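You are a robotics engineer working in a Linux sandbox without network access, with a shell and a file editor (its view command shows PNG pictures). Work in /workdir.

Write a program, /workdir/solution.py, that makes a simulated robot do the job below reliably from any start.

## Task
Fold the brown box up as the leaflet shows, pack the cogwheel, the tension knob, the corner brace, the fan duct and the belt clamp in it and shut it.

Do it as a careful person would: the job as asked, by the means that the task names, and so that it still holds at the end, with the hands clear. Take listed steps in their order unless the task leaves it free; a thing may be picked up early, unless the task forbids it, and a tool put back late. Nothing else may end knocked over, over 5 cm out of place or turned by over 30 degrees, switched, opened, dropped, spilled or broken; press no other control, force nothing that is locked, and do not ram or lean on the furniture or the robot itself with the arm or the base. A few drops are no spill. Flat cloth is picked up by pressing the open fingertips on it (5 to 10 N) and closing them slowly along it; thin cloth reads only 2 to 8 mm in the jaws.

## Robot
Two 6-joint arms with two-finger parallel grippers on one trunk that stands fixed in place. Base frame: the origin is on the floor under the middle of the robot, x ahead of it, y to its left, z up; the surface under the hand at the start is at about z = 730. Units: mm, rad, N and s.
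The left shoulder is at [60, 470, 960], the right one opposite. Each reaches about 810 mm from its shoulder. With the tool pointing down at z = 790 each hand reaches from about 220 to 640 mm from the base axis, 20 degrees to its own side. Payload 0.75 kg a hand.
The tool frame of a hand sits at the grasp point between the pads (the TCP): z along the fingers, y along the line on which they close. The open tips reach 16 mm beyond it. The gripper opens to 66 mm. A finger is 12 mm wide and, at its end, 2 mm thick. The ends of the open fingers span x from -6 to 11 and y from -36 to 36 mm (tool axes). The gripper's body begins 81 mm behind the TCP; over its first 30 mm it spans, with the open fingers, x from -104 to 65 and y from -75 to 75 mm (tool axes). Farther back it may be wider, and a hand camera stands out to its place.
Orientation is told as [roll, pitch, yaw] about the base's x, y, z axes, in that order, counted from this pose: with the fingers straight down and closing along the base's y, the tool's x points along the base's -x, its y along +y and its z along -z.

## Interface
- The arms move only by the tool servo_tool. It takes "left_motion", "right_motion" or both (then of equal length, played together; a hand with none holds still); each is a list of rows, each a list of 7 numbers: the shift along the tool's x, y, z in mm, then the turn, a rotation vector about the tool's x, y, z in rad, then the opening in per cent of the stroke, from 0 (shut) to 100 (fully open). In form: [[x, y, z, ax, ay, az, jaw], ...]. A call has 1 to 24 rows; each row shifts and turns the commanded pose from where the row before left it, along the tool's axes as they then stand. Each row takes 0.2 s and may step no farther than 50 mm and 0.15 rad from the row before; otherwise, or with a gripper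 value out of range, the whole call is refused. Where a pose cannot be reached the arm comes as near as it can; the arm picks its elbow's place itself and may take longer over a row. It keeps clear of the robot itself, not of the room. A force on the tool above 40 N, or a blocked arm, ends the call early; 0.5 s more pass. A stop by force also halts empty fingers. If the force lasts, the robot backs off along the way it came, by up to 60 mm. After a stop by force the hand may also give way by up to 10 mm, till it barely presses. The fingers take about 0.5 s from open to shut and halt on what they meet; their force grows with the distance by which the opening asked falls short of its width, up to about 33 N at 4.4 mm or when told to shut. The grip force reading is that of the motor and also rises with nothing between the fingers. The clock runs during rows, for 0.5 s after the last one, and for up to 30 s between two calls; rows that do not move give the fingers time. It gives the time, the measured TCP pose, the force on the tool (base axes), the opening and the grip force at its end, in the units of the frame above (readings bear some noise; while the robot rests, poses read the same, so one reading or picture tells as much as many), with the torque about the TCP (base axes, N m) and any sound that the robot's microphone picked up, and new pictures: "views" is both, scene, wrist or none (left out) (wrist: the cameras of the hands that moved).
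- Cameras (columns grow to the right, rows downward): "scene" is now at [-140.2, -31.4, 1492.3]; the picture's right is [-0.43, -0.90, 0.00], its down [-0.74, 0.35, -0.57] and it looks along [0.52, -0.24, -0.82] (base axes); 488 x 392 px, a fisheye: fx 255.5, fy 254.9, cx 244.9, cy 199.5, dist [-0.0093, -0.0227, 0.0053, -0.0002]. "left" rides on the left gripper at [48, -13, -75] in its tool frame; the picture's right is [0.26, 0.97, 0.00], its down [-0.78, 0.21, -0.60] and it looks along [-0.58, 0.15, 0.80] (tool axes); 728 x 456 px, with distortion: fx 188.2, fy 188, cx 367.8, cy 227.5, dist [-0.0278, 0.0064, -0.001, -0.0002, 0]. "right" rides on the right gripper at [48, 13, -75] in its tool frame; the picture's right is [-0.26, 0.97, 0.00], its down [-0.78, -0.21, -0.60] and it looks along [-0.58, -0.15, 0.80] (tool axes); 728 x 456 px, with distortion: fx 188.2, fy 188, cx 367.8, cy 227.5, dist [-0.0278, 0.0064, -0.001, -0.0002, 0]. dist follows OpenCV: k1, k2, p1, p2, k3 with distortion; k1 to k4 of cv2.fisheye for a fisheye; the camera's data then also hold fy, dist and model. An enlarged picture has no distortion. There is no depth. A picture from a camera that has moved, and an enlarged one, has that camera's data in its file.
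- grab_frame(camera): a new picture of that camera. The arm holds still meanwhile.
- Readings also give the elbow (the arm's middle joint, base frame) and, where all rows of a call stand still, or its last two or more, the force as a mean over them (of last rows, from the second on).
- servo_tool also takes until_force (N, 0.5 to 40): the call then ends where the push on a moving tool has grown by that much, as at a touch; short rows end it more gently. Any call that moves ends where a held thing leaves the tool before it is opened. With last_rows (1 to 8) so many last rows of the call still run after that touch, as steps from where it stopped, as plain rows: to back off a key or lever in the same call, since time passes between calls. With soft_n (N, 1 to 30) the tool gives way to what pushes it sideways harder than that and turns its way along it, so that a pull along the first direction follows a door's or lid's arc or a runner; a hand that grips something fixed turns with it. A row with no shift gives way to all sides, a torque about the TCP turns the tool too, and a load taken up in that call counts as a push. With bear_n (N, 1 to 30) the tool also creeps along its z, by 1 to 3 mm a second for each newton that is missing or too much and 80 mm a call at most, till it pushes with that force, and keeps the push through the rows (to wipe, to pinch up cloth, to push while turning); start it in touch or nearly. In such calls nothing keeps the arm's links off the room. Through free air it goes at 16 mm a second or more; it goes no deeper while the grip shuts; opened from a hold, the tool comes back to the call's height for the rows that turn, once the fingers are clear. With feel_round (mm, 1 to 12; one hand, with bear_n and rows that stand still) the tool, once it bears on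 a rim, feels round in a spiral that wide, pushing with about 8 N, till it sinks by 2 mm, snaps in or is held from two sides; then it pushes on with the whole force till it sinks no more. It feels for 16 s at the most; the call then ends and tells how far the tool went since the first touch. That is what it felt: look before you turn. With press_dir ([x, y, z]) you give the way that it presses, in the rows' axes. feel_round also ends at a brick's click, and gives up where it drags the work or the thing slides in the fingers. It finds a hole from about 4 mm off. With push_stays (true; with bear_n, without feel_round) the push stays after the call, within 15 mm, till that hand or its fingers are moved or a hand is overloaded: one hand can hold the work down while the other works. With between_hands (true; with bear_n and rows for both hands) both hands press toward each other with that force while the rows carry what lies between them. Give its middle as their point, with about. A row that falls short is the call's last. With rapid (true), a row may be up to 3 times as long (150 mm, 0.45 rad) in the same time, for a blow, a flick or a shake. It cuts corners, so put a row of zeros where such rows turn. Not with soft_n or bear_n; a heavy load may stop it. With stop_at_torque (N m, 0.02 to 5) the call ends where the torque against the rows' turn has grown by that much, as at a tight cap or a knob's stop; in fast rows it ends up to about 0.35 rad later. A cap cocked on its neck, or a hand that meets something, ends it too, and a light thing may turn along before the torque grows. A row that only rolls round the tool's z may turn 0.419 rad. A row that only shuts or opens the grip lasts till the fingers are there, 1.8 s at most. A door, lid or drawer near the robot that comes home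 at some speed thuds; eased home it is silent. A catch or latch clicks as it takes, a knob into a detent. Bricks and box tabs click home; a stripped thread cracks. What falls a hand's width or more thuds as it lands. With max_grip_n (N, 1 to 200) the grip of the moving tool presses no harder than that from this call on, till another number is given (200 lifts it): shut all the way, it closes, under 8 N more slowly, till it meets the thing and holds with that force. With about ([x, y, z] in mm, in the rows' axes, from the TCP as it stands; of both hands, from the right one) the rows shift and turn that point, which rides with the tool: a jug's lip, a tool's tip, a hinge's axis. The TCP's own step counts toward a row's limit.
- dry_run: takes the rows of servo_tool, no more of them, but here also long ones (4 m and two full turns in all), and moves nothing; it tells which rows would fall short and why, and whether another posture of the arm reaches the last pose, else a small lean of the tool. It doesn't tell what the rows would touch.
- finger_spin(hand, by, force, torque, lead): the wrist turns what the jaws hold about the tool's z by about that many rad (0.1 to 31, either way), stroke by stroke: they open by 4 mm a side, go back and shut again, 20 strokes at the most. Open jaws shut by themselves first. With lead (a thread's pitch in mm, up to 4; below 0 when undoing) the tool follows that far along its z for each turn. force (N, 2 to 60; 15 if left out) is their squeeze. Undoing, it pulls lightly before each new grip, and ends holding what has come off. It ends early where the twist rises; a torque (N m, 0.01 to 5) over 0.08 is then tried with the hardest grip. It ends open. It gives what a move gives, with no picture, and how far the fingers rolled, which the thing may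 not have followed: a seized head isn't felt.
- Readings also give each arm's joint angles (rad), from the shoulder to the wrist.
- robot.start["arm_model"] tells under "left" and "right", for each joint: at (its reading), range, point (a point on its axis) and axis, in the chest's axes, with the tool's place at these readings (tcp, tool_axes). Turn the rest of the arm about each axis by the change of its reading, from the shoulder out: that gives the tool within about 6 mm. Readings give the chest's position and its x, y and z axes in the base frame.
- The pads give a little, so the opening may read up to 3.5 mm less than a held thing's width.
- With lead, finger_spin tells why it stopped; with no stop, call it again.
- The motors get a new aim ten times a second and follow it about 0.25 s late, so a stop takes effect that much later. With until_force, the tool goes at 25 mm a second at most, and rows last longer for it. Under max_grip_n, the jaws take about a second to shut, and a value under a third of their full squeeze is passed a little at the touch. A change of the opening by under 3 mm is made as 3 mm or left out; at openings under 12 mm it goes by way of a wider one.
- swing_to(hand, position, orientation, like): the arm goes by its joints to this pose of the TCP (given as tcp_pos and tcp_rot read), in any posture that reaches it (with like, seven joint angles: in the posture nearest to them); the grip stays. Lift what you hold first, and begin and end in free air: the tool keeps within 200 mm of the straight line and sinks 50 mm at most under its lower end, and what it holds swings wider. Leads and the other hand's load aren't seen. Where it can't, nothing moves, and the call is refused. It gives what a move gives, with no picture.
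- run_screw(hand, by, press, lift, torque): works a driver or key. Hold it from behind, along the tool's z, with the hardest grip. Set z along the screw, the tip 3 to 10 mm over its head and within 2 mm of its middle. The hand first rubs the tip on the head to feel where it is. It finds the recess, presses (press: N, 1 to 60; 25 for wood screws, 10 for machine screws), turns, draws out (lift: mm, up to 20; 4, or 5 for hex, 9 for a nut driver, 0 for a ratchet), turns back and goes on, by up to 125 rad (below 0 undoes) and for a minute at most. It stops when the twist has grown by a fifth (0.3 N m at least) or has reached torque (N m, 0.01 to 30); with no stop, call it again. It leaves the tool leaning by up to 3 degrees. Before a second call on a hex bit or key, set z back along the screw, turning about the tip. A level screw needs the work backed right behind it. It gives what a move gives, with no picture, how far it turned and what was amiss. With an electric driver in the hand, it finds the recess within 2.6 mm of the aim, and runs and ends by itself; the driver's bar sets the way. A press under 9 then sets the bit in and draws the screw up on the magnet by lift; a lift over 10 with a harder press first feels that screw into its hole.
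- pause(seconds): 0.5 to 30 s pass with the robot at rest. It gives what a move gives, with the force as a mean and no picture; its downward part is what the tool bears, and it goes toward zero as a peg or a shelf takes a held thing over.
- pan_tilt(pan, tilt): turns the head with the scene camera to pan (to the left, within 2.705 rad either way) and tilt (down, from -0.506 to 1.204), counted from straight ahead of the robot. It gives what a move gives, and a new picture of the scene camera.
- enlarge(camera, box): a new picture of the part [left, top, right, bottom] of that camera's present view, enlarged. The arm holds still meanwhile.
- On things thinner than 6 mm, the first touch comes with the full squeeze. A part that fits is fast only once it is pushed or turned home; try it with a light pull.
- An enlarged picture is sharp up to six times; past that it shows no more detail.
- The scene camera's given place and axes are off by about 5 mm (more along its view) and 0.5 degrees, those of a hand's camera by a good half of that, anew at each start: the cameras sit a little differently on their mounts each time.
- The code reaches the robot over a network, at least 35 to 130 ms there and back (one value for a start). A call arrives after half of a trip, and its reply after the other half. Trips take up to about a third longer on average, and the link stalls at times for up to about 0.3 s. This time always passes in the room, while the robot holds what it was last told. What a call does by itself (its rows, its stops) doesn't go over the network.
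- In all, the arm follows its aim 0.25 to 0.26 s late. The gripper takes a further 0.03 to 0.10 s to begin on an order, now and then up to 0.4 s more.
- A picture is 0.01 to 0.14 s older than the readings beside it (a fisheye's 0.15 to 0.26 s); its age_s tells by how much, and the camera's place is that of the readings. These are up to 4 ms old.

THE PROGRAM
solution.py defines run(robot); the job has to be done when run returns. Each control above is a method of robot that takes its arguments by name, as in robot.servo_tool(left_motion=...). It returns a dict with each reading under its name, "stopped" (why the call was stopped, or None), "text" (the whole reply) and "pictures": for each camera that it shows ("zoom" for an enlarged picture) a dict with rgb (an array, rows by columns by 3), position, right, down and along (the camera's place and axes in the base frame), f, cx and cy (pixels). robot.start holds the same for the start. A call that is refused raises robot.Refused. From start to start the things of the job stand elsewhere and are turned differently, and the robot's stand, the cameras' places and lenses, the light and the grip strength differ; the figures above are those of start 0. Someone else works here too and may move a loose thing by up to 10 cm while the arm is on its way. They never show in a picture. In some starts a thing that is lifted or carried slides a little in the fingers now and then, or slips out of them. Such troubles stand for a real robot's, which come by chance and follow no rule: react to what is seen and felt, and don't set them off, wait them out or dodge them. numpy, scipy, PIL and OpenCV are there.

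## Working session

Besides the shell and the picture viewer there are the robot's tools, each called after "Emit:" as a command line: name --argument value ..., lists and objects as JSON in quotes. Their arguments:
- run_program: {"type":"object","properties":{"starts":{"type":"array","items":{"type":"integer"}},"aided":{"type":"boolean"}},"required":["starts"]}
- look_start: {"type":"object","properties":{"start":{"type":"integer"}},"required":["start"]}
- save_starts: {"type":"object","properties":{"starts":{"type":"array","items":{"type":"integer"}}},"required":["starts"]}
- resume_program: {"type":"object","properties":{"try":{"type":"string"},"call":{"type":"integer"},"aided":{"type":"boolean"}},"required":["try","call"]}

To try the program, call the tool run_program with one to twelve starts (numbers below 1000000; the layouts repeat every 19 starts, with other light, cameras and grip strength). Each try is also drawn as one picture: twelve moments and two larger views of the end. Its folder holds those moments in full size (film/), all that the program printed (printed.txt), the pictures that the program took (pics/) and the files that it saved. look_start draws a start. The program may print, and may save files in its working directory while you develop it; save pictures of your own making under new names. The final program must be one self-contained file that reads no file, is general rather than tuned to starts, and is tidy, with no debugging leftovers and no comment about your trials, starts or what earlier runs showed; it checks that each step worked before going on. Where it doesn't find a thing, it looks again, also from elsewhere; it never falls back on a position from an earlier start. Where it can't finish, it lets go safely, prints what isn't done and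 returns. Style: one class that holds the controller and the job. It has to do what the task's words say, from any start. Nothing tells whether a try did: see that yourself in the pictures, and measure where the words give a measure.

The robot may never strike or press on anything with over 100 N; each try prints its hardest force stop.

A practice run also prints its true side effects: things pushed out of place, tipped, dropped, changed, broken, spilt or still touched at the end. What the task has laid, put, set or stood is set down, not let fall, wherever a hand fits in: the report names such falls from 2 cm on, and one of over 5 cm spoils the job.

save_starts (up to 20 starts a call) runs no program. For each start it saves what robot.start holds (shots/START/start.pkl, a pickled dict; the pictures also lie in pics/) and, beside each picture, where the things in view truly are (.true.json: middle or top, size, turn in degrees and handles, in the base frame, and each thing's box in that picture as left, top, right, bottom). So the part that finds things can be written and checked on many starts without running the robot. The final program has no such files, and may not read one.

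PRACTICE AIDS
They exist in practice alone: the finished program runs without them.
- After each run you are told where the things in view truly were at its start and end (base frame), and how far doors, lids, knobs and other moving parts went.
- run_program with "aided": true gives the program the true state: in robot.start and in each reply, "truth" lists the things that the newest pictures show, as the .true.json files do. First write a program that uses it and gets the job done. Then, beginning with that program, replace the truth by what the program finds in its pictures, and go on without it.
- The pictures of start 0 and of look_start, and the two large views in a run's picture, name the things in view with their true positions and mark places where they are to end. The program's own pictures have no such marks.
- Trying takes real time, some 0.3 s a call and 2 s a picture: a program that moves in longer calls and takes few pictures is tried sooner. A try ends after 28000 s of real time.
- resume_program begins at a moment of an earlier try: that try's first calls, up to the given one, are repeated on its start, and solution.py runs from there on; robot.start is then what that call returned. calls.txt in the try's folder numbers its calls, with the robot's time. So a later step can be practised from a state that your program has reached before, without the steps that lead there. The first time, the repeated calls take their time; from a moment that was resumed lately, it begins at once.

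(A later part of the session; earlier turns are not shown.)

```bash
cd /workdir; cat src/ctl.py src/see.py
```

```text
class BoxPacker:
    """The controller of both arms and the job."""

    def __init__(self, robot):
        self.robot = robot
        self.now = robot.start
        self.rng = np.random.default_rng(0)
        self.errors = {h: np.zeros(18) for h in HANDS}     # joint zeros, camera mount, arm mount
        self.scene_error = np.eye(4)
        self.aim = {h: self.joints(h) for h in HANDS}      # joint readings wanted
        self.sent = {}                                     # tool poses commanded
        self.unsure = set()                                # hands whose command a stop has reset
        self.way = {h: np.zeros(6) for h in HANDS}         # the way each joint last moved, -1 to 1
        self.gap = {h: STROKE for h in HANDS}
        self.grip = {h: 200 for h in HANDS}
        self.push = {h: np.zeros(3) for h in HANDS}        # the force that each fingertip is to exert
        self.plain = dict(robot.start["pictures"])         # an unenlarged picture of each camera
        self.in_tool = {h: self.camera_in_tool(h, self.plain[h]) for h in HANDS}
        self.clicks = 0
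        self.box = np.eye(4)
        self.angles = dict.fromkeys(PANELS, 0.0)
        self.parts = {}                                    # name: (pose, grips)
        self.stowed = {}                                   # name: where the part lies in the box
        self.clutter = np.zeros((0, 3))                    # (x, y, colour) of all that lies on the table
        self.others = np.zeros((0, 3))                     # the same of the things that aren't part of the job

    # ---- the arms

    def joints(self, hand):
        return np.array(self.now[hand + "_joint angles"], float)[[0, 1, 3, 4, 5, 6]]

    def mount(self, hand):
        e = self.errors[hand]
        return frame(p=e[12:15]) @ about(shoulder(hand), e[15:])

    def pose_at(self, hand, q):
        """Where the tool truly is at these joint readings."""
        return self.mount(hand) @ chain(hand, q + self.errors[hand][:6])[0]

    def pose(self, hand):
        return self.pose_at(hand, self.joints(hand))

    def joints_for(self, hand, T, like=vec(0, 0, 0, 0, 1, 0)):
        """The joint readings at which the tool truly is at T, or None if the arm can't get there."""
        zeros = self.errors[hand][:6]
        q = solve_joints(hand, np.linalg.inv(self.mount(hand)) @ T, like)
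        if q is None or (q - zeros < JOINT_LOW + 0.03).any() or (q - zeros > JOINT_HIGH - 0.03).any():
            return None
        return q - zeros

    def command(self, hand, q, way):
        """The pose to ask for so that the soft joints, moving that way, come to rest at q."""
        load = gravity(hand, q)
        sag = vec(0, 0.005 + 0.0028 * load[1], 0.005, 0.0115 * load[3] - 0.001, 0.0128 * load[4], 0)
        friction = vec(0.0025, 0.0087 + 0.0014 * abs(load[1]), 0.0076, 0.0015, 0.002, 0.0025)
        return chain(hand, q - sag + way * friction)[0]

    def strained(self, hand, q, push):
        """The joint angles to aim for so that the fingertips, held at q, exert that force."""
        T, axes, at = chain(hand, q)
        return q + np.cross(axes, apply(T, Z * TIP) - at) @ push / 1000 / JOINT_STIFFNESS

    def swing(self, hand, q):
        """Goes to q through free air; this also tells for certain what pose is commanded."""
        self.way[hand] = np.clip((q - self.joints(hand)) / 0.01, -1, 1)
        T = self.command(hand, q, self.way[hand])
        angles = Rotation.from_matrix(T[:3, :3] @ DOWN).as_euler("xyz")
        self.now = self.robot.swing_to(hand=hand, position=T[:3, 3].tolist(), orientation=angles.tolist(),
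                                       like=np.insert(q, 2, 0).tolist())
        self.aim[hand], self.sent[hand], self.push[hand] = q, T, np.zeros(3)
        self.unsure.discard(hand)

    def play(self, tracks, grip=200, **options):
        """Plays {hand: [(joints, gap, push), ...]}, one entry for each 0.2 s, squeezing with `grip` N at most."""
        if any(self.grip[h] != grip for h in tracks):
            options["max_grip_n"] = grip
            self.grip.update(dict.fromkeys(tracks, grip))
        count = max(map(len, tracks.values()))
        rows = {h: [] for h in tracks}
        for i in range(count):
            steps, parts = {}, 1
            for h, track in tracks.items():
                q, gap, push = track[min(i, len(track) - 1)]
                goal = self.strained(h, q, push)
                self.way[h] = np.clip(self.way[h] + (goal - self.strained(h, self.aim[h], self.push[h])) / 0.002, -1, 1)
                T = self.command(h, goal, self.way[h] * max(0, 1 - np.linalg.norm(push) / 10))
                step = np.linalg.inv(self.sent[h]) @ T
                parts = max(parts, int(np.linalg.norm(step[:3, 3]) / 49) + 1,
                            int(np.linalg.norm(rotvec(step[:3, :3])) / 0.148) + 1)
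                steps[h] = step
                self.aim[h], self.sent[h], self.gap[h], self.push[h] = q, T, gap, push
            for h, step in steps.items():
                for k in range(parts):
                    part = np.linalg.inv(blend(np.eye(4), step, k / parts)) @ blend(np.eye(4), step, (k + 1) / parts)
                    rows[h].append([*part[:3, 3].tolist(), *rotvec(part[:3, :3]).tolist(),
                                    float(np.clip(100 * self.gap[h] / STROKE, 0, 100))])
        total = len(next(iter(rows.values())))
        for first in range(0, total, 24):
            self.now = self.robot.servo_tool(**{h + "_motion": r[first:first + 24] for h, r in rows.items()}, **options)
            self.clicks += self.now["text"].partition("heard:")[2].partition("\n")[0].count("click")
            if self.now["stopped"] or "out of reach" in self.now["text"]:
                for h in HANDS:
                    self.aim[h], self.way[h], self.push[h] = self.joints(h), np.zeros(6), np.zeros(3)
                    self.sent[h] = self.command(h, self.aim[h], self.way[h])
                    self.unsure.add(h)
                raise Stopped(self.now["stopped"] or "out of reach")
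            if any(self.push[h].any() and (self.pose_at(h, self.aim[h]) - self.pose(h))[2, 3] > 8 for h in HANDS if h not in tracks):
                raise Stopped("the box has slid from under the hand that held it")

    def track(self, hand, waypoints, speed):
        """Joint steps along straight lines through [(pose, gap[, push]), ...] at `speed` mm/s."""
        q, gap, push = self.aim[hand], self.gap[hand], self.push[hand]
        T, steps = self.pose_at(hand, q), []
        for goal, new_gap, *force in waypoints:
            new_gap, new_push = gap if new_gap is None else new_gap, force[0] if force else np.zeros(3)
            length = max(np.linalg.norm(goal[:3, 3] - T[:3, 3]), abs(new_gap - gap) / 2,
                         np.linalg.norm(new_push - push) * speed / 40,
                         np.linalg.norm(rotvec(T[:3, :3].T @ goal[:3, :3])) * max(80, speed * 1.5))
            n = max(1, int(np.ceil(length / (0.2 * speed) - 0.05)))
            for i in range(1, n + 1):
                last, q = q, self.joints_for(hand, blend(T, goal, i / n), q)
                if q is None:
                    raise Stopped(f"the {hand} arm does not reach")
                parts = int(abs(q - last).max() / 0.2) + 1
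                steps += [(last + (q - last) * k / parts, new_gap and gap + (new_gap - gap) * i / n, push + (new_push - push) * i / n)
                          for k in range(1, parts + 1)]
            T, gap, push = goal, new_gap, new_push
        return steps

    def move(self, hand, waypoints, speed=150, rest=0, **options):
        steps = self.track(hand, waypoints, speed)
        self.play({hand: steps + steps[-1:] * rest}, **options)

    def travel(self, hand, T, gap=None, **options):
        """Goes to T by turning the joints evenly."""
        if hand in self.unsure:
            with suppress(self.robot.Refused):
                self.swing(hand, self.aim[hand])
        start, goal = self.aim[hand], self.joints_for(hand, T)
        if goal is None:
            raise Stopped(f"the {hand} arm does not reach")
        poses = [chain(hand, start + (goal - start) * s)[0] for s in np.linspace(0, 1, 9)]
        n = int(8 * max(max(np.linalg.norm(a[:3, 3] - b[:3, 3]) / 42, np.linalg.norm(rotvec(a[:3, :3].T @ b[:3, :3])) / 0.135)
                        for a, b in zip(poses, poses[1:]))) + 1
        gap = self.gap[hand] if gap is None else gap
        self.play({hand: [(start + (goal - start) * min(i / n, 1), gap, np.zeros(3)) for i in range(1, n + 2)]}, **options)
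        if np.linalg.norm((self.pose(hand) - T)[:3, 3]) > 9:
            self.swing(hand, goal)

    def park_pose(self, hand):
        return frame(DOWN, (330, -400 * SIDE[hand], 1030))

    def park(self, hands=HANDS):
        """Lifts the hands clear of the box and takes them out of the scene camera's view."""
        for hand in hands:
            T = self.pose_at(hand, self.aim[hand])
            if np.linalg.norm(T[:3, 3] - self.park_pose(hand)[:3, 3]) > 40:
                for height in np.arange(TABLE + 110 - T[2, 3], 10, -20):
                    if self.joints_for(hand, raised(T, height)) is not None:
                        self.move(hand, [(raised(T, height), None)])
                        break
                self.travel(hand, self.park_pose(hand), STROKE)

    def strain_of(self, hand, poses, wrist=0.4, floor=8):
        """How awkward a path is for the arm: near its limits or a straight wrist, near the table or what stands round it."""
        q, cost = vec(0, 0, 0, 0, 1, 0), 0
        for T in poses:
            last, q = q, self.joints_for(hand, T, q)
            if q is None or (T is not poses[0] and abs(q - last).max() > 2.2):
                return np.inf
            x, _, z = apply(T, HAND_HULL).T
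            joints = 8 * max(wrist - q[4], 0) + 8 * max(0.6 - q[2], 0) + 4 * max(abs(q[5]) - 2.5, 0) + 0.03 * abs(q[5])
            room = max(np.minimum(PLATE_EDGE - x, PLATE_TOP - z).max(), TABLE + floor - z.min(), 0)
            leaflet = max((x - 0.7 * (z - TABLE)).max() - LEAFLET_FOOT, 0)
            cost = max(cost, joints + 0.2 * room + 0.003 * leaflet)
        return cost

    def easiest(self, hand, path, tilts=(0, 10, -10, 20, -20, 30, -30), wrist=0.4):
        """The style (half roll of the hand, tilt about its closing line) in which path(style) suits the arm best."""
        styles = [(flip, tilt * DEG) for tilt in tilts for flip in (1, -1)]
        costs = [self.strain_of(hand, path(style), wrist) + abs(style[1]) for style in styles]
        if min(costs) == np.inf:
            raise Stopped(f"the {hand} arm does not reach")
        return styles[np.argmin(costs)]

    def back_off(self, hand):
        """Lets go of whatever the fingers hold and draws them out; if that fails, first away from the other hand."""
        self.gap[hand] = gap = min(max(self.now[hand + "_width"] + 6, 16), STROKE)
        for aside in (0, 0, 60):
            T = frame(p=-aside * SIDE[hand] * Y) @ self.pose(hand) @ frame(p=-6 * Z)
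            with suppress(Stopped, self.robot.Refused):
                self.move(hand, [(T, gap), (raised(T, 35) @ frame(p=-24 * Z), gap)], 80)
                return

    def attempt(self, step, *args):
        """Runs a step and tells whether it ran to its end; if not, the hands let go."""
        try:
            step(*args)
            return True
        except (Stopped, self.robot.Refused):
            for hand in HANDS:
                if self.pose(hand)[2, 3] < TABLE + 250:
                    self.back_off(hand)
            return False

    # ---- the cameras

    def camera_in_tool(self, hand, picture):
        return np.linalg.inv(chain(hand, self.joints(hand))[0]) @ camera_pose(picture)

    def hand_camera(self, hand, in_tool):
        """Where a camera that is said to sit at `in_tool` truly is."""
        e = self.errors[hand]
        return self.pose(hand) @ frame(turn(e[9:12]) @ in_tool[:3, :3], in_tool[:3, 3] + e[6:9])

    def view(self, camera, points):
        """An enlarged picture that holds the points, and where its camera truly is."""
        plain = self.plain[camera]
        size = vec(*plain["rgb"].shape[1::-1])
        pose = self.scene_error @ camera_pose(plain) if camera == "scene" else self.hand_camera(camera, self.in_tool[camera])
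        pixels = np.clip(project(plain, pose, points), 0, size)
        middle, half = (pixels.max(0) + pixels.min(0)) / 2, np.maximum(np.ptp(pixels, axis=0) / 2 + 2, 30)
        if camera == "scene":
            half = half.max()
        box = np.r_[np.maximum(middle - half, 0), np.minimum(middle + half, size)]
        picture = self.robot.enlarge(camera=camera, box=[int(v) for v in box])["pictures"]["zoom"]
        if camera == "scene":
            return picture, self.scene_error @ camera_pose(picture)
        pose, rgb = self.hand_camera(camera, self.camera_in_tool(camera, picture)), np.array(picture["rgb"])
        for k in (1, -1):
            finger = project(picture, pose, apply(self.pose(camera), OPEN_FINGER * (1, k, 1)))
            cv2.fillConvexPoly(rgb, cv2.convexHull(np.int32(finger)), 0)
        return {**picture, "rgb": rgb}, pose

    def search(self, profiles, offsets, J, spread, start, rounds=14, wide=True):
        """The parameters at which most line pieces meet a peak of their profiles (cross-entropy search)."""
        rows, step = np.arange(len(profiles)), offsets[1] - offsets[0]
        sharp = np.maximum(profiles, 0)
        blurred = gaussian_filter1d(sharp, 3, axis=1) * 1.5
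        mean, cov = np.zeros(len(spread)), np.diag(spread ** 2) * (1 if wide else 0.1)
        for k in range(rounds):
            table = blurred if wide and k < 6 else sharp
            tried = self.rng.multivariate_normal(mean, cov, 5000 if wide and k < 3 else 800)
            at = np.clip((tried @ J.T - offsets[0]) / step, 0, len(offsets) - 1.001)
            low = at.astype(int)
            score = (table[rows, low] + (at - low) * (table[rows, low + 1] - table[rows, low])).sum(1)
            best = tried[np.argsort(0.25 * (((tried + start) / spread) ** 2).sum(1) - score)[:60]]
            mean, cov = best.mean(0), np.cov(best.T) + 0.1 * cov
        at = np.clip(np.round((J @ mean - offsets[0]) / step).astype(int), 0, len(offsets) - 1)
        return mean, profiles[rows, at]

    def place_camera(self, picture, pose, spread):
        """Fits a camera's pose to the dark lines of the flat blank; gives it with its information matrix."""
        shades, brown = brown_shades(picture)
        ends = []
        for a, b, width in DARK_LINES:
            cuts = np.linspace(vec(*a, CARD), vec(*b, CARD), max(1, round(np.hypot(*np.subtract(a, b)) / 22)) + 1)
            ends += [(p, q, width) for p, q in zip(cuts, cuts[1:])]
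        A, B = (apply(self.box, [e[i] for e in ends]) for i in (0, 1))
        widths, middle, along = np.array([e[2] for e in ends]), (A + B) / 2, unit(B - A)
        moved = np.zeros(6)
        for reach in (34, 20, 18):
            sight = middle - pose[:3, 3]
            normal = unit(np.cross(along, sight))
            offsets = np.arange(-reach, reach + 0.1, 0.5)
            points = (A[:, None, None] + (B - A)[:, None, None] * np.linspace(0.05, 0.95, 12)[:, None]
                      + normal[:, None, None] * offsets[:, None, None])
            pixels = project(picture, pose, points)
            light, seen = sample(shades, pixels).mean(2), sample(brown, pixels).min(2)
            sigma = 2 * np.maximum(widths * np.abs((normal * np.cross(along, Z)).sum(1)) / 2.2,
                                   0.8 * np.linalg.norm(sight, axis=1) / picture["f"])
            profiles = np.array([np.tanh(gaussian_filter1d(g, s, order=2, mode="nearest") * s * s / 0.03)
                                 * (gaussian_filter1d(v, 1.2 * s, mode="nearest") > 0.97)
                                 for g, v, s in zip(light, seen, sigma)])
            J = -np.c_[normal, np.cross(sight, normal)]
            step, scores = self.search(profiles, offsets, J, spread, moved, wide=reach > 30)
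            moved += step
            pose = frame(turn(step[3:]) @ pose[:3, :3], pose[:3, 3] + step[:3])
        good = scores > 0.2
        if good.sum() < 20 or good.sum() < 0.8 * (scores != 0).sum():
            return None
        return pose, J[good].T @ J[good] / 0.6 ** 2

    def find_blank(self):
        """Finds the flat blank by matching its dark lines in a top view of the table."""
        low, high, step = vec(100, -680), vec(700, 260), 2.0
        picture, pose = self.view("scene", [vec(x, y, TABLE) for x in (210, 620) for y in (-600, 150)])
        pixels = project(picture, pose, table_grid(low, high, step, CARD))
        light, seen = (sample(image, pixels) for image in brown_shades(picture))
        seen = cv2.erode(seen, np.ones((9, 9))) > 0.9
        dark = (np.tanh((cv2.GaussianBlur(light, (0, 0), 3) - cv2.GaussianBlur(light, (0, 0), 1)) / 0.02) * seen)
        dark, best = np.float32(dark), []
        for yaw in np.radians(np.arange(-180, 180, 1.5)):
            lines, R = np.zeros((321, 321), np.float32), turn(Z * yaw)[:2, :2]
            for a, b, _ in DARK_LINES:
                cv2.line(lines, *(tuple(int(v) for v in (R @ p / step + 160)[::-1] * 16) for p in (a, b)), 1, 1, shift=4)
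            lines = cv2.GaussianBlur(lines, (0, 0), 1) - cv2.GaussianBlur(lines, (0, 0), 3)
            match = cv2.filter2D(dark, -1, lines, borderType=cv2.BORDER_CONSTANT)
            best.append((match.max(), yaw, np.unravel_index(match.argmax(), match.shape)))
        _, yaw, cell = max(best)
        self.box = frame(turn(Z * yaw), (*(low + step * np.array(cell)), TABLE))
        fit = self.place_camera(picture, pose, vec(3, 3, 3, 0.005, 0.005, 0.02))
        return fit and (np.linalg.inv(self.box) @ fit[0], fit[1], camera_pose(picture))

    def calibrate(self, scene_fit):
        """Works out the errors of both arms and all cameras from views of the blank; tells whether enough showed it."""
        views = []
        for hand in HANDS:
            for offset, lean, heading, roll in (
                    ((0, 10, 190), 0.25, 0.0, 0.0), ((-30, 50, 120), 0.55, -0.7, -0.5), ((20, -20, 130), 0.2, 0.8, -1.3),
                    ((30, 40, 110), 0.5, 0.7, -0.8), ((10, 0, 150), 0.0, 0.0, -0.2), ((-20, 30, 110), 0.1, 0.0, 1.0),
                    ((0, 60, 150), 0.4, -0.3, 1.9)):
                T = self.viewpoint(hand, offset, lean, heading, roll)
                if T is None:
                    continue
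                self.travel(hand, T, STROKE, views="wrist")
                picture = self.now["pictures"][hand]
                in_tool = self.camera_in_tool(hand, picture)
                fit = self.place_camera(picture, self.hand_camera(hand, in_tool), vec(7, 7, 5, 0.04, 0.04, 0.04))
                if fit:
                    views.append((hand, self.joints(hand), in_tool, np.linalg.inv(self.box) @ fit[0], fit[1]))
                    self.adjust(views, scene_fit)
            self.move(hand, [(frame(p=(0, 0, 60)) @ self.pose_at(hand, self.aim[hand]), None)])
            self.travel(hand, self.park_pose(hand))
        return min(sum(v[0] == h for v in views) for h in HANDS) >= 4

    def viewpoint(self, hand, offset, lean, heading, roll):
        """A pose over the blank, leaning away from the arm's shoulder, drawn in till the arm reaches it."""
        s = SIDE[hand]
        tip = self.box[:3, 3] + offset
        tip[0] = np.clip(tip[0], 310, 420)
        for _ in range(12):
            out = unit((tip - shoulder(hand)) * (1, 1, 0))
            R = turn(np.cross(turn(Z * s * heading) @ out, Z) * lean) @ turn(Z * s * roll) @ DOWN
            q = self.joints_for(hand, frame(R, tip))
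            if q is not None and q[2] > 0.7 and q[4] > 0.3:
                return frame(R, tip)
            tip = tip - out * 15 * (q is None or q[2] <= 0.7)
            lean += 0.04 if q is None or q[2] <= 0.7 else -0.08
        return None

    def adjust(self, views, scene_fit):
        """Least squares over all views for the arms' errors, the scene camera's error and the blank's place."""
        one_arm = [0.02, 0.01, 0.01, 0.04, 0.04, 0.04] + [3] * 3 + [0.006] * 3 + [3] * 3 + [0.005] * 3
        spread = np.array(one_arm * 2 + [5] * 3 + [0.009] * 3 + [50, 50, 0.3])
        box, scene = self.box, scene_fit[2]

        def unpack(x):
            self.errors = {"right": x[:18], "left": x[18:36]}
            self.scene_error = frame(p=x[36:39]) @ about(scene[:3, 3], x[39:42])
            self.box = frame(turn(Z * x[44]) @ box[:3, :3], box[:3, 3] + (x[42], x[43], 0))

        def weight(information):
            noise = np.linalg.inv(information + np.diag(vec(9, 9, 9, 0.05, 0.05, 0.05) ** -2))
            return np.linalg.cholesky(np.linalg.inv(noise + np.diag(vec(0.3, 0.3, 0.3, 1e-3, 1e-3, 1e-3) ** 2))).T

        def misfit(x):
            unpack(x)
            pairs = [(self.scene_error @ scene, scene_fit[0])]
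            for hand, q, in_tool, seen, _ in views:
                e = self.errors[hand]
                pairs.append((self.pose_at(hand, q) @ frame(turn(e[9:12]) @ in_tool[:3, :3], in_tool[:3, 3] + e[6:9]), seen))
            out = []
            for (held, seen), w in zip(pairs, weights):
                seen = self.box @ seen
                r = w @ np.r_[seen[:3, 3] - held[:3, 3], cv2.Rodrigues(seen[:3, :3] @ held[:3, :3].T)[0].ravel()]
                out.append(r / (1 + r @ r / 30) ** 0.25)
            return np.concatenate(out + [x / spread])

        weights = [weight(scene_fit[1])] + [weight(v[4]) for v in views]
        x = np.zeros(len(spread))
        x[:36] = np.r_[self.errors["right"], self.errors["left"]]
        for _ in range(4):
            r = misfit(x)
            J = np.array([(misfit(x + d * 1e-3) - r) / 1e-3 for d in np.diag(spread)]).T
            x = x - np.linalg.lstsq(J, r, rcond=None)[0] * spread
        self.misfit = misfit(x)

    def prepare(self):
        """Finds the blank and calibrates the arms on it, anew if it was pushed meanwhile."""
        for hand in HANDS:
            self.swing(hand, self.joints_for(hand, self.park_pose(hand)))
        for pan in (-0.2, -0.3, -0.1, -0.5, 0.1):
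            self.now = self.robot.pan_tilt(pan=pan, tilt=0.95)
            self.plain["scene"], self.scene_error = self.now["pictures"]["scene"], np.eye(4)
            self.errors = {h: np.zeros(18) for h in HANDS}
            scene_fit = self.find_blank()
            if scene_fit and self.calibrate(scene_fit):
                before = self.box
                self.glance("base")
                if self.away_from(before) < 7:
                    return
        raise Unfinished("the flat box was not found")
```

```bash
cd /workdir; cat src/match.py src/look.py src/find.py src/lid.py src/dev2.py
```

```text
def blank_mesh():
    """For each panel its faces: (name, all corners, normals, darkness, layers, where each face's corners begin)."""
    outlines = {name: np.float32(panel[3]) for name, panel in PANELS.items()}
    faces = []
    for name, ring in outlines.items():
        faces += [(name, [(x, y, z) for x, y in ring], normal, 0, 0) for z, normal in ((CARD, Z), (0, -Z))]
        for a, b in zip(ring, np.roll(ring, -1, axis=0)):
            normal = np.cross(unit(vec(*(b - a), 0)), Z) * np.sign(cv2.contourArea(ring, oriented=True))
            if all(depth_in(other, (a + b) / 2 + 0.7 * normal[:2]) < 0 for other in outlines.values()):
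                faces.append((name, [(*a, 0), (*b, 0), (*b, CARD), (*a, CARD)], normal, 0.3, 0))
    for a, b, width in DARK_LINES:
        a, b = vec(*a, CARD), vec(*b, CARD)
        half = np.cross(unit(b - a), Z) * (width - 1) / 2
        faces += [(name, [a - half, b - half, b + half, a + half], Z, 0.07 if width > 4 else 0.3, 2)
                  for name, ring in outlines.items() if width > 3 and depth_in(ring, (a + b) / 2) > -1]
    mesh = []
    for name in PANELS:
        _, corners, normals, darkness, layers = zip(*(face for face in faces if face[0] == name))
        mesh.append((name, np.concatenate(corners), np.array(normals), np.array(darkness), layers,
                     np.cumsum([0, *map(len, corners)])))
    return mesh


MESH = blank_mesh()


def paint_box(sight, box, angles):
    """The contrasts that the box would show in a top view: soft shadows first, then its faces from the lowest up."""
    eye, low, step, seen, _ = sight
    frames, faces, image = panel_frames(angles), [], np.full(seen.shape, 250, np.uint8)

    def fill(spots, darkness):
        cv2.fillPoly(image, [np.int32((spots - low)[:, ::-1] * 16 / step + 0.5)], 250 - 150 * darkness, cv2.LINE_AA, 4)

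    for name, flat, normals, darkness, layer, cuts in MESH:
        T = box @ frames[name]
        corners, normals = apply(T, flat), normals @ T[:3, :3].T
        corners[:, 2] = np.maximum(corners[:, 2], TABLE + flat[:, 2])
        height = np.add.reduceat(corners[:, 2] - TABLE, cuts[:-1]) / np.diff(cuts)
        spots = eye[:2] + (corners[:, :2] - eye[:2]) * (eye[2] - TABLE) / np.maximum(eye[2] - corners[:, 2:], 30)
        slope = np.minimum(1 - normals[:, 2], 1.3)
        darkness = darkness + 0.1 * slope + 0.3 * slope ** 2
        faces += [(height[i] + layer[i], spots[cuts[i]:cuts[i + 1]], darkness[i])
                  for i in np.flatnonzero((normals * (eye - corners[cuts[:-1]])).sum(1) > 0)]
        if height[1] > 0.5:
            fill(corners[cuts[1]:cuts[2], :2], min(height[1] / 6, 0.5))
    width = int(13 / step) | 1
    image = cv2.blur(cv2.blur(image, (width, width)), (width, width))
    for _, spots, darkness in sorted(faces, key=lambda face: face[0]):
        fill(spots, darkness)
    return contrasts(np.float32(image) / 150)


def contrasts(shades):
    fine = cv2.GaussianBlur(shades, (7, 7), 1.4)
    fine -= cv2.blur(cv2.blur(fine, (11, 11)), (11, 11))
    return fine / (np.abs(fine) + 0.08)


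def top_view(view, points, margin, step):
    """A view laid out on the table's plane round some points: (eye, corner, step, where card or wood shows, contrasts)."""
    eye = view[1][:3, 3]
    spots = np.r_[points[:, :2], eye[:2] + (points[:, :2] - eye[:2]) * np.minimum((eye[2] - TABLE) / np.maximum(eye[2] - points[:, 2:], 1), 1.35)]
    low, high = spots.min(0) - margin, spots.max(0) + margin
    grid = table_grid(low, high, step, 0)
    foreign = cv2.morphologyEx(np.uint8(colour_map(view, grid, 0.03) != 5), cv2.MORPH_OPEN, np.ones((5, 5)))
    seen = np.float32(1 - cv2.dilate(foreign, np.ones((13, 13))))
    return eye, low, step, seen, contrasts(sample(brown_shades(view[0])[0], project(*view, grid))) * seen


def likeness(sights, box, angles):
    """How well the box, standing and folded thus, explains the top views."""
    total = 0.0
    for sight in sights:
        painted = paint_box(sight, box, angles)
        total += np.vdot(painted, sight[4] - 0.5 * painted * sight[3]) * sight[2] ** 2
    return total


def agreement(sight, box, angles, least=0.05):
    """How far a top view bears out the box's contrasts, of which the share `least` has to be in sight."""
    painted = paint_box(sight, box, angles)
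    return np.vdot(painted, sight[4]) / (max(np.vdot(painted, painted * sight[3]), least * np.vdot(painted, painted)) + 1)

    def overlook(self, target, outward, slants, height):
        """Takes a hand's camera over a point, to look at it from outside at one of the slants; tells which hand."""
        options = []
        for hand, slant, roll in product(HANDS, slants, (0, 25, -25, 50, -50)):
            R = turn(np.cross(Z, outward) * (slant + 5) * DEG) @ turn(Z * roll * DEG) @ np.array([outward, np.cross(-Z, outward), -Z]).T
            T = frame(R, target + (outward * np.tan(slant * DEG) + Z) * height - R @ self.in_tool[hand][:3, 3])
            options.append((self.strain_of(hand, [T], wrist=0.2) - 0.03 * slant + 0.01 * abs(roll) + (hand == "left"), hand, T))
        cost, hand, T = min(options, key=lambda option: option[0])
        if cost == np.inf:
            raise Stopped("no camera can be taken there")
        self.park([other for other in HANDS if other != hand])
        self.travel(hand, T, STROKE)
        return hand

    def views_of(self, points):
        """Views of the points: from the head and, for as long as more are asked for, from a hand at several places."""
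        self.park()
        yield self.view("scene", points)
        for x in (260, 420):
            yield self.view(self.overlook(vec(x, np.mean(points, axis=0)[1], TABLE), -X, (0, 10, -10), 330), points)

    def glance(self, name):
        """Finds the box, wherever it has been pushed; gives the view that showed it."""
        for margin in (15, 115):
            for view in self.views_of(self.extent(name, margin)):
                fit = self.locate(view, name, 50, 7.5)
                if fit[0] < 0.75:
                    fit = max(fit, self.locate(view, name, 130, 50), key=lambda fit: fit[0])
                if fit[0] > 0.55:
                    _, self.box, self.angles = fit
                    return view
        raise Unfinished("the box is not to be seen")

    def examine(self, view, name):
        """Looks at the named panel from near by, and works out from all views how far it is folded."""
        views, mirror = [view], (-1 if name[-1] == "-" else 1, 1, 1)
        for point, outward in LOOKOUTS[name.rstrip("+-")]:
            point, outward = vec(*point, 0) * mirror, vec(*outward, 0) * mirror
            hand = self.overlook(apply(self.box, point), self.box[:3, :3] @ outward, (20, 15, 10, 5, 0, -5), 220)
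            corners = [point + outward * a + np.cross(Z, outward) * b + Z * c for a, b, c in product((-150, 35), (-150, 150), (0, 45))]
            views.append(self.view(hand, apply(self.box, corners)))
        self.park(["left"])
        return self.refine(views, name)

    def look(self, name):
        """Finds where the box is and how far the named panel is folded."""
        for _ in range(3):
            if self.examine(self.glance(name), name):
                return
        raise Unfinished("the views of the box do not agree")

    @staticmethod
    def guesses(name, step):
        """The crease angles that the named panel may have, about `step` degrees apart."""
        if name == "inner":
            return [front_angles(a * DEG, b * DEG, top) for a in range(0, 91, step) for b in range(0, 181, 3 * step)
                    for top in (None, 0.3 * b * DEG)[:1 + (b > 40)] if b < (181 if a > 75 else min(30 + 3 * a, 125))]
        if name == "lid":
            return [{"back": a * DEG, "lid": b * DEG} for a in range(0, 91, step) for b in range(0, 96, step) if b < 50 + a]
        if "side" in name:                                           # bending a side over may bend its ears back
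            return [{name: a * DEG, "front ear" + name[-1]: b * DEG, "back ear" + name[-1]: b * DEG}
                    for a in range(0, 106, step) for b in (0, -13, -26, -39) if a > 70 or b == 0]
        return [{name: a * DEG} for a in range(-45 * ("ear" in name), 121, step)] if name != "base" else [{}]

    def extent(self, name, margin=0):
        """The corners of the space that the box may take up while the named panel is folded."""
        corners = prism(across((135 + margin, -315 - margin), (135 + margin, 180 + margin)), 50)
        return apply(self.box, corners + prism(across((85, -210), (85, -20)), 200) * (name in ("back", "lid") or self.angles["back"] > 20 * DEG))

    def locate(self, view, name, reach, most):
        """How well a view agrees with the box, its rough pose and its folds, if it has moved and turned so far at most."""
        sight, cells = top_view(view, self.extent(name), reach, 2.0), reach // 2
        ground = cv2.copyMakeBorder(np.dstack([sight[4], -0.5 * sight[3]]), *[cells] * 4, cv2.BORDER_CONSTANT)

        def slid(yaw, angles):
            box = about(apply(self.box, -50 * Y), Z * yaw) @ self.box
            painted = paint_box(sight, box, angles)
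            match = cv2.matchTemplate(ground, np.dstack([painted, painted ** 2]), cv2.TM_CCORR)
            shift = (np.array(np.unravel_index(match.argmax(), match.shape)) - cells) * sight[2]
            return match.max(), frame(p=(*shift, 0)) @ box, angles

        guesses = [{**self.angles, **guess} for guess in [{}] + self.guesses(name, 15 if name not in ("inner", "lid") else 30)]
        fits = [slid(yaw * DEG, angles) for yaw in np.arange(-most, most + 1, 2.5) for angles in guesses]
        fits.sort(key=lambda fit: -fit[0])
        _, box, angles = max((self.polish([sight], box, angles, self.guesses(name, 90)[0], (3, 1.5)) for _, box, angles in fits[:3]),
                             key=lambda fit: fit[0])
        return agreement(sight, box, angles, 0.5), box, angles

    def refine(self, views, name):
        """Works out the box's place and the named panel's fold from all views; tells whether they agree on it."""
        rough, fine = ([top_view(view, self.extent(name), 20, step) for view in views] for step in (2.0, 1.0))
        guesses = [{**self.angles, **guess} for guess in [{}] + self.guesses(name, 3 if name not in ("inner", "lid") else 5)]
        guesses.sort(key=lambda angles: -likeness(rough, self.box, angles))
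        named = list(self.guesses(name, 90)[0])
        _, box, angles = max((self.polish(fine, self.box, angles, named, (2, 1)) for angles in guesses[:3]), key=lambda fit: fit[0])
        raised_up = [k for k, (parent, *_) in PANELS.items() if parent and max(angles[k], angles[parent]) > 30 * DEG]
        _, box, angles = self.polish(fine, box, angles, {*named, *raised_up}, (2, 1, 0.5))
        self.agreements = [agreement(sight, box, angles) for sight in fine]
        if min(self.agreements) < 0.4:
            return False
        self.box, self.angles = box, angles
        return True

    @staticmethod
    def polish(sights, box, angles, creases, steps):
        """Shifts and turns the box and bends its creases by small steps (mm) for as long as the likeness grows."""
        best = likeness(sights, box, angles)
        for step, _ in product(steps, range(2)):
            moves = [(frame(p=X * k), {}) for k in (step, -step)] + [(frame(p=Y * k), {}) for k in (step, -step)]
            moves += [(about(-50 * Y, Z * k / 200), {}) for k in (step, -step)]
            moves += [(np.eye(4), {name: k / (150 if name in ("back", "lid") else 40)}) for name in sorted(creases) for k in (step, -step)]
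            for shift, bend in moves:
                for _ in range(6):
                    tried = box @ shift, {k: max(a + bend.get(k, 0), -("ear" in k)) for k, a in angles.items()}
                    score = likeness(sights, *tried)
                    if score < best + 1:
                        break
                    best, (box, angles) = score, tried
        return best, box, angles

    def raise_back(self):
        """Swings the back wall and the lid up as one, by the far wing, while the left fingers hold the floor down."""
        hand, start, lid, slant = "right", self.angle("back"), self.angle("lid"), 55 * DEG

        def at(s):
            return (self.panel("lid", back=start + s * (95 * DEG - start), lid=lid - s * (15 * DEG + lid))
                    @ tool_pose(vec(82, -180, 16), vec(0, np.cos(slant), -np.sin(slant)), X, (-1, 0)))

        self.park(["right"])
        self.pin("left", self.in_box(5, CARD, 30 * DEG, (-1, 0), x=-48), 8, 22)
        self.travel(hand, at(0) @ frame(p=-55 * Z), 30)
        self.move(hand, [(at(0), 30), (at(0), 0)], 80, rest=3)
        self.move(hand, [(at(s), 0) for s in np.linspace(0, 1, 9)[1:]], 60)
        self.now = self.robot.pause(seconds=10)
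        self.move(hand, [(at(0.8), 0), (at(0.6), 0), (at(0.6), 30), (at(0.6), 30), (at(0.6) @ frame(p=-55 * Z), 30)], 80)
        self.unpin("left")

    def clasp(self, front, rear):
        """The pose and the gap that put the two fingertips at these (y, z) over the box's middle line."""
        closing = vec(0, *(front - rear))
        return self.box @ tool_pose(vec(0, *(front + rear) / 2), np.cross(closing, X), closing), np.linalg.norm(closing)

    def lower_lid(self):
        """Pushes the back wall up from low down and strokes the lid over till its flap hangs above the front wall."""
        def behind(tip, gap=50):
            return self.in_box(*tip, -40 * DEG), gap

        def stroke(angle, lean=40, gap=14, roll=0):
            tip = on_lid(90 * DEG, angle * DEG, -183)
            T, gap = self.clasp(tip, tip - gap * vec(np.cos(lean * DEG), np.sin(lean * DEG)))
            return T @ frame(turn(Z * roll * DEG)), gap, self.box[:3, :3] @ vec(0, np.cos(angle * DEG), -np.sin(angle * DEG)) * 3

        edge = on_lid(self.angle("back"), self.angle("lid"), -279)
        if edge[0] < -127 and edge[1] < 165:                         # so low an edge would catch under the hand's camera
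            path = [edge + (-25, -48), edge + (13, -40), (max(edge[0] + 25, -160), 128), (-85, 122), (-88, 62), (-138, 28)]
        else:
            path = [(min(edge[0], -127) - 55, 10), (-150, 10), (-134, 31)]
        self.travel("right", *behind((path[0][0] - 10, 190)))
        self.move("right", [behind((path[0][0] - 10, path[0][1]))], 100)
        self.move("right", [behind(tip) for tip in path + [(-119, 47), (-100, 56), (-86, 60)]], 45, rest=2)
        self.move("right", [behind((-86, 60), 14), stroke(12, roll=90), stroke(28, roll=90), stroke(32),
                            stroke(43, 37, 65), stroke(56, 35, 65)], 35, rest=1)

    def tuck_flap(self):
        """Bends the flap in with the left fingertips and takes it down inside the front wall.

        One right fingertip keeps the lid down meanwhile and the other backs the back wall."""
        forward, back = self.box[:3, 1], 87 * DEG

        def hold(slope, *push):
            return self.clasp(on_lid(back, np.pi - back - slope * DEG, -184), vec(-84.5, 33)) + push

        def bend(slope, flap, push=np.zeros(3), clear=0):
            angles = {"back": back, "lid": np.pi - back - slope * DEG, "flap": flap * DEG}
            _, y, z = apply(panel_frames(angles)["flap"], (0, -301, -clear))
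            return self.in_box(y + 6, z - 5, 40 * DEG, (-1, 0)), 50, push

        self.move("right", [hold(28, -3 * Z), hold(22, -4 * Z)], 25, rest=2)
        _, y, z = apply(np.linalg.inv(self.box) @ self.pose("right"), (0, self.now["right_width"] / 2, TIP))
        slope = np.arctan2(z - 48.5, y + 84.5) / DEG
        self.move("left", [bend(slope, 65, clear=25)], 80)
        self.move("left", [bend(slope, 65)], 40)
        self.follow("left", [bend(slope, 88, -4 * forward)])
        self.move("right", [hold(22, 5 * forward - 5 * Z)])
        ahead = frame(p=self.follow("left", [bend(slope, 103, -7 * forward)]))
        down = [bend(s, 104, -7 * forward - f * Z) for s, f in ((16, 2), (10, 5))]
        self.play({"left": self.track("left", [(ahead @ T, gap, push) for T, gap, push in down], 18),
                   "right": self.track("right", [hold(16, 5 * forward - 7 * Z), hold(9, 4 * forward - 9 * Z)], 12)})
        self.move("right", [hold(7, -9 * Z)], rest=2)
        self.unpin("left")
        self.move("right", [hold(5, -8 * Z)], 20, rest=2)

    def close_lid(self):
        self.park(["right"])
        self.pin("left", self.in_box(77, 50, 40 * DEG, (-1, 0)), 50, 20)
        self.lower_lid()
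        self.unpin("left")
        self.tuck_flap()
        self.pin("left", self.in_box(55, 50, 40 * DEG, (-1, 0)), 50, 3)
        self.now = self.robot.pause(seconds=20)
        self.unpin("right")
        self.unpin("left")

import pickle, os, time, sys, traceback
np.set_printoptions(precision=1, suppress=True, linewidth=220)
TN={'left side':'side+','right side':'side-','left front ear':'front ear+','right front ear':'front ear-','left back ear':'back ear+','right back ear':'back ear-','front wall':'front','wall top':'top','inner wall':'inner','back wall':'back','lid':'lid','left lid wing':'wing+','right lid wing':'wing-','lid flap':'flap'}
TRUST=False; TRACE=False; CHUNK=6; ZMAX=300; FULL=0; OFF=np.zeros(2)
sys.stdout=open('log.txt','w',buffering=1)
class Spy:
    def __init__(s,robot,n0=0): s.r=robot; s.start=robot.start; s.Refused=robot.Refused; s.n=n0; s.truth={}; s.note(robot.start)
    def note(s,r):
        s.fresh={t['name']:t for t in (r.get('truth') or [])}; s.truth.update(s.fresh)
    def __getattr__(s,name):
        def f(**k):
            try: r=getattr(s.r,name)(**k)
            except s.Refused as e: s.n+=1; print('   !! refused',s.n,name,e); raise
            s.n+=1; s.note(r)
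            if r.get('stopped'): print('   !!',s.n,name,r['stopped'][:110])
            elif name=='servo_tool':
                extra=[l[:150] for l in r['text'].split('\n') if not l.startswith(('stops so far','clock','left_','right_','chest','head','left joints','right joints'))]
                if extra: print('   ::',s.n,extra)
            return r
        return f
def tbox(tr):
    b=tr['brown box']; return on_table(*(b['centre'][:2]+OFF),np.radians((b['yaw']+360)%360-180))
def tangles(tr):
    A={TN[k[10:]]:v['now']*DEG for k,v in tr.items() if k[10:] in TN}
    if 'lid' in A and 'brown box' in tr and tr['brown box lid']['centre'][2]>740:
        c=apply(np.linalg.inv(tbox(tr)),np.array(tr['brown box lid']['centre'])+(*OFF,0)); l=A['lid']
        A['back']=np.arctan2(c[2]-1.5,-c[1]-81.5)-np.arctan2(76*np.sin(l),45.5+76*np.cos(l))
    return A
def bstr(B): return f"({B[0,3]:.0f},{B[1,3]:.0f},{rotvec(B[:3,:3])[2]/DEG:.1f})"
class Dev(BoxPacker):
    busy=False; QUIET=(); LIMIT=999
    def __init__(s,robot): super().__init__(Spy(robot))
    def save(s,tag):
        d={k:v for k,v in s.__dict__.items() if k not in('robot','LIMIT','QUIET','busy')}; d['_n']=s.robot.n; d['_truth']=s.robot.truth
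        d['now']={k:v for k,v in s.now.items() if k!='pictures'}; d['plain']={c:{**p,'rgb':np.zeros(p['rgb'].shape[:2]+(0,))} for c,p in s.plain.items()}
        pickle.dump(d,open(f'st_{tag}.pkl','wb'))
    @classmethod
    def load(c,robot,run,tag):
        d=pickle.load(open(f'/workdir/runs/{run}/st_{tag}.pkl','rb')); s=c.__new__(c); s.robot=Spy(robot,d.pop('_n')); s.robot.truth={**d.pop('_truth'),**s.robot.truth}; s.stowed={}; s.__dict__.update(d)
        if os.path.exists(f'/workdir/runs/{run}/st_k1.pkl'): d=pickle.load(open(f'/workdir/runs/{run}/st_k1.pkl','rb')); s.off=d['box'][:2,3]-d['_truth']['brown box']['centre'][:2]
        OFF[:]=getattr(s,'off',0); s.unsure=set(HANDS); return s
    def keep(s,tag,v,**more):
        more['off']=OFF.copy()
        pic=dict(v[0]); f=f'p{s.robot.n:04d}_{tag}'; cv2.imwrite(f+'.png',pic.pop('rgb')[:,:,::-1])
        pickle.dump(dict(view=(pic,v[1]),truth=dict(s.robot.truth),fresh=list(s.robot.fresh),box=s.box,angles=dict(s.angles),**more),open(f+'.pkl','wb'))
    def locate(s,v,name,reach,most):
        if reach<100: s.keep('S_'+name,v)
        r=super().locate(v,name,reach,most); d=np.linalg.norm((r[1]-s.box)[:2,3])
        if r[0]<0.8 or d>35: print(f'   ?? locate {s.robot.n} q {r[0]:.2f} moved {d:.0f} {bstr(r[1])}')
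        return r
    def view(s,cam,pts):
        v=super().view(cam,pts); s.lastview=None
        if cam!='scene' and sys._getframe(1).f_code.co_name in('examine','look_inside'): s.keep('W_'+sys._getframe(1).f_locals.get('name','inside'),v)
        return v
    def examine(s,v,name):
        ok=super().examine(v,name); tr=s.robot.truth; ks={'inner':('front','top','inner'),'lid':('back','lid'),'back':('back','lid'),'base':()}.get(name,(name,))
        t=f"{s.robot.n} t{s.now['clock']:.0f} {name} {bstr(s.box)} {[round(s.angles[k]/DEG) for k in ks]}"
        if 'brown box' in tr:
            E=np.linalg.inv(tbox(tr))@s.box; T=[round(tangles(tr).get(k,0)/DEG) for k in ks]
            if any(abs(a-s.angles[k]/DEG)>3.5 for a,k in zip(T,ks)): t+=f'true{T}'
            if np.linalg.norm(E[:2,3])>3 or abs(rotvec(E[:3,:3])[2])>1.2*DEG: t+=f' err{bstr(E)}'
        if min(s.agreements)<0.6: t+=f' q {[round(100*float(a)) for a in s.agreements]}'
        print(t.replace(', ',',')); return ok
    def find_part(s,name,view,grid,colours):
        r=super().find_part(name,view,grid,colours); t=s.robot.truth.get(name)
        if len(grid)<400:
            s.keep('P_'+name,view); print(f"      {name}: ", 'none' if not r else bstr(r[0])+(' block' if r[1] is not PARTS[name][2] else ''), (t['centre'][:2]+OFF,t['yaw'],t['tilt']) if t else '')
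        elif name=='cogwheel': s.keep('V',view)
        return r
    def attempt(s,step,*a):
        s.save(str(s.robot.n)); nm=step.__name__+' '+' '.join(x if isinstance(x,str) else x.__name__ for x in a if isinstance(x,str) or callable(x))
        if step.__name__=='carry': nm+=f' tilt {np.arccos(-a[2][2,2])/DEG:.0f} w {a[3]:.0f} from {bstr(s.parts[a[0]][0])} to {a[4][:3,3]}'
        def told(*a):
            try: step(*a)
            except Stopped as e: f=[f for f in traceback.extract_tb(e.__traceback__) if f.name not in ('told','with_floor_held','with_front_held','<lambda>','stand_up')][0]; print('   STOP',f.name,f.line[:60],'' if 'stopped' in str(e) else e); raise
        s.LIMIT-=1
        if s.LIMIT<0: raise Unfinished('limit')
        print('   >',s.robot.n,nm); s.busy=step.__name__ not in s.QUIET; r=super().attempt(told,*a); s.busy=False; return r
    def play(s,tracks,grip=200,**o):
        if not TRACE or not s.busy: return super().play(tracks,grip,**o)
        n=max(map(len,tracks.values())); low=all(s.pose_at(h,t[-1][0])[2,3]<TABLE+ZMAX for h,t in tracks.items()) and sys._getframe(1).f_code.co_name!='travel' and sys._getframe(2).f_code.co_name not in('pin','back_off','park')
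        k=max(1,round(n/CHUNK)) if low else 1
        for i in range(k):
            try: super().play({h:t[i*n//k:(i+1)*n//k] for h,t in tracks.items()},grip,**o,**({'views':'scene'} if low else {}))
            finally:
                for h in tracks if low else ():
                    B=tbox(s.robot.truth); T=np.linalg.inv(B)@s.pose(h); w=s.now[h+'_width']/2; A=tangles(s.robot.truth); r=lambda v:','.join(f'{x:.0f}' for x in v)
                    a,b=apply(T,[0,w,TIP]),apply(T,[0,-w,TIP]); tips=f'{r(a[1:])}' if abs(a[0]-b[0])>abs(a[1]-b[1]) and not FULL else f'{r(a[1-FULL:])}|{r(b[1-FULL:])}'
                    print(f"     {s.robot.n}{h[0]} {tips} w{2*w:.0f} F{r((B[:3,:3].T@np.array(s.now[h+'_wrist_force']))[1-FULL:])} {bstr(B) if bstr(B)!=getattr(s,'lastB','') else ''}",r(A.get(k,0)/DEG for k in TRACE)); s.lastB=bstr(B)
    def go(s,first=0,last=99):
        try: s.go2(first,last); return True
        except Exception as e: print('FAILED',repr(e),[f'{f.name}:{f.line[:50]}' for f in traceback.extract_tb(e.__traceback__)][-3:])
    def step(s,f):
        def told():
            try: f()
            except (Stopped,s.robot.Refused) as e: print('   STEP STOPPED',repr(e)[:80],[f.name for f in traceback.extract_tb(e.__traceback__)]); raise
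        if not any(BoxPacker.attempt(s,told) for _ in range(3)): raise Unfinished('stopped')
    def go2(s,first,last):
        for k,(n,f) in enumerate(s.steps()):
            if first<=k<=last:
                s.save(f'k{k}'); print(f'== {k} {n} (call {s.robot.n})'); s.step(f)
                if k==0 and 'brown box' in s.robot.truth: s.off=OFF[:]=(s.box-tbox(s.robot.truth))[:2,3]; print('off',OFF,bstr(s.box))
        s.robot.grab_frame(camera='scene'); print('END',f'cpu {time.process_time():.0f}',{k:round(v/DEG) for k,v in tangles(s.robot.truth).items()})
```

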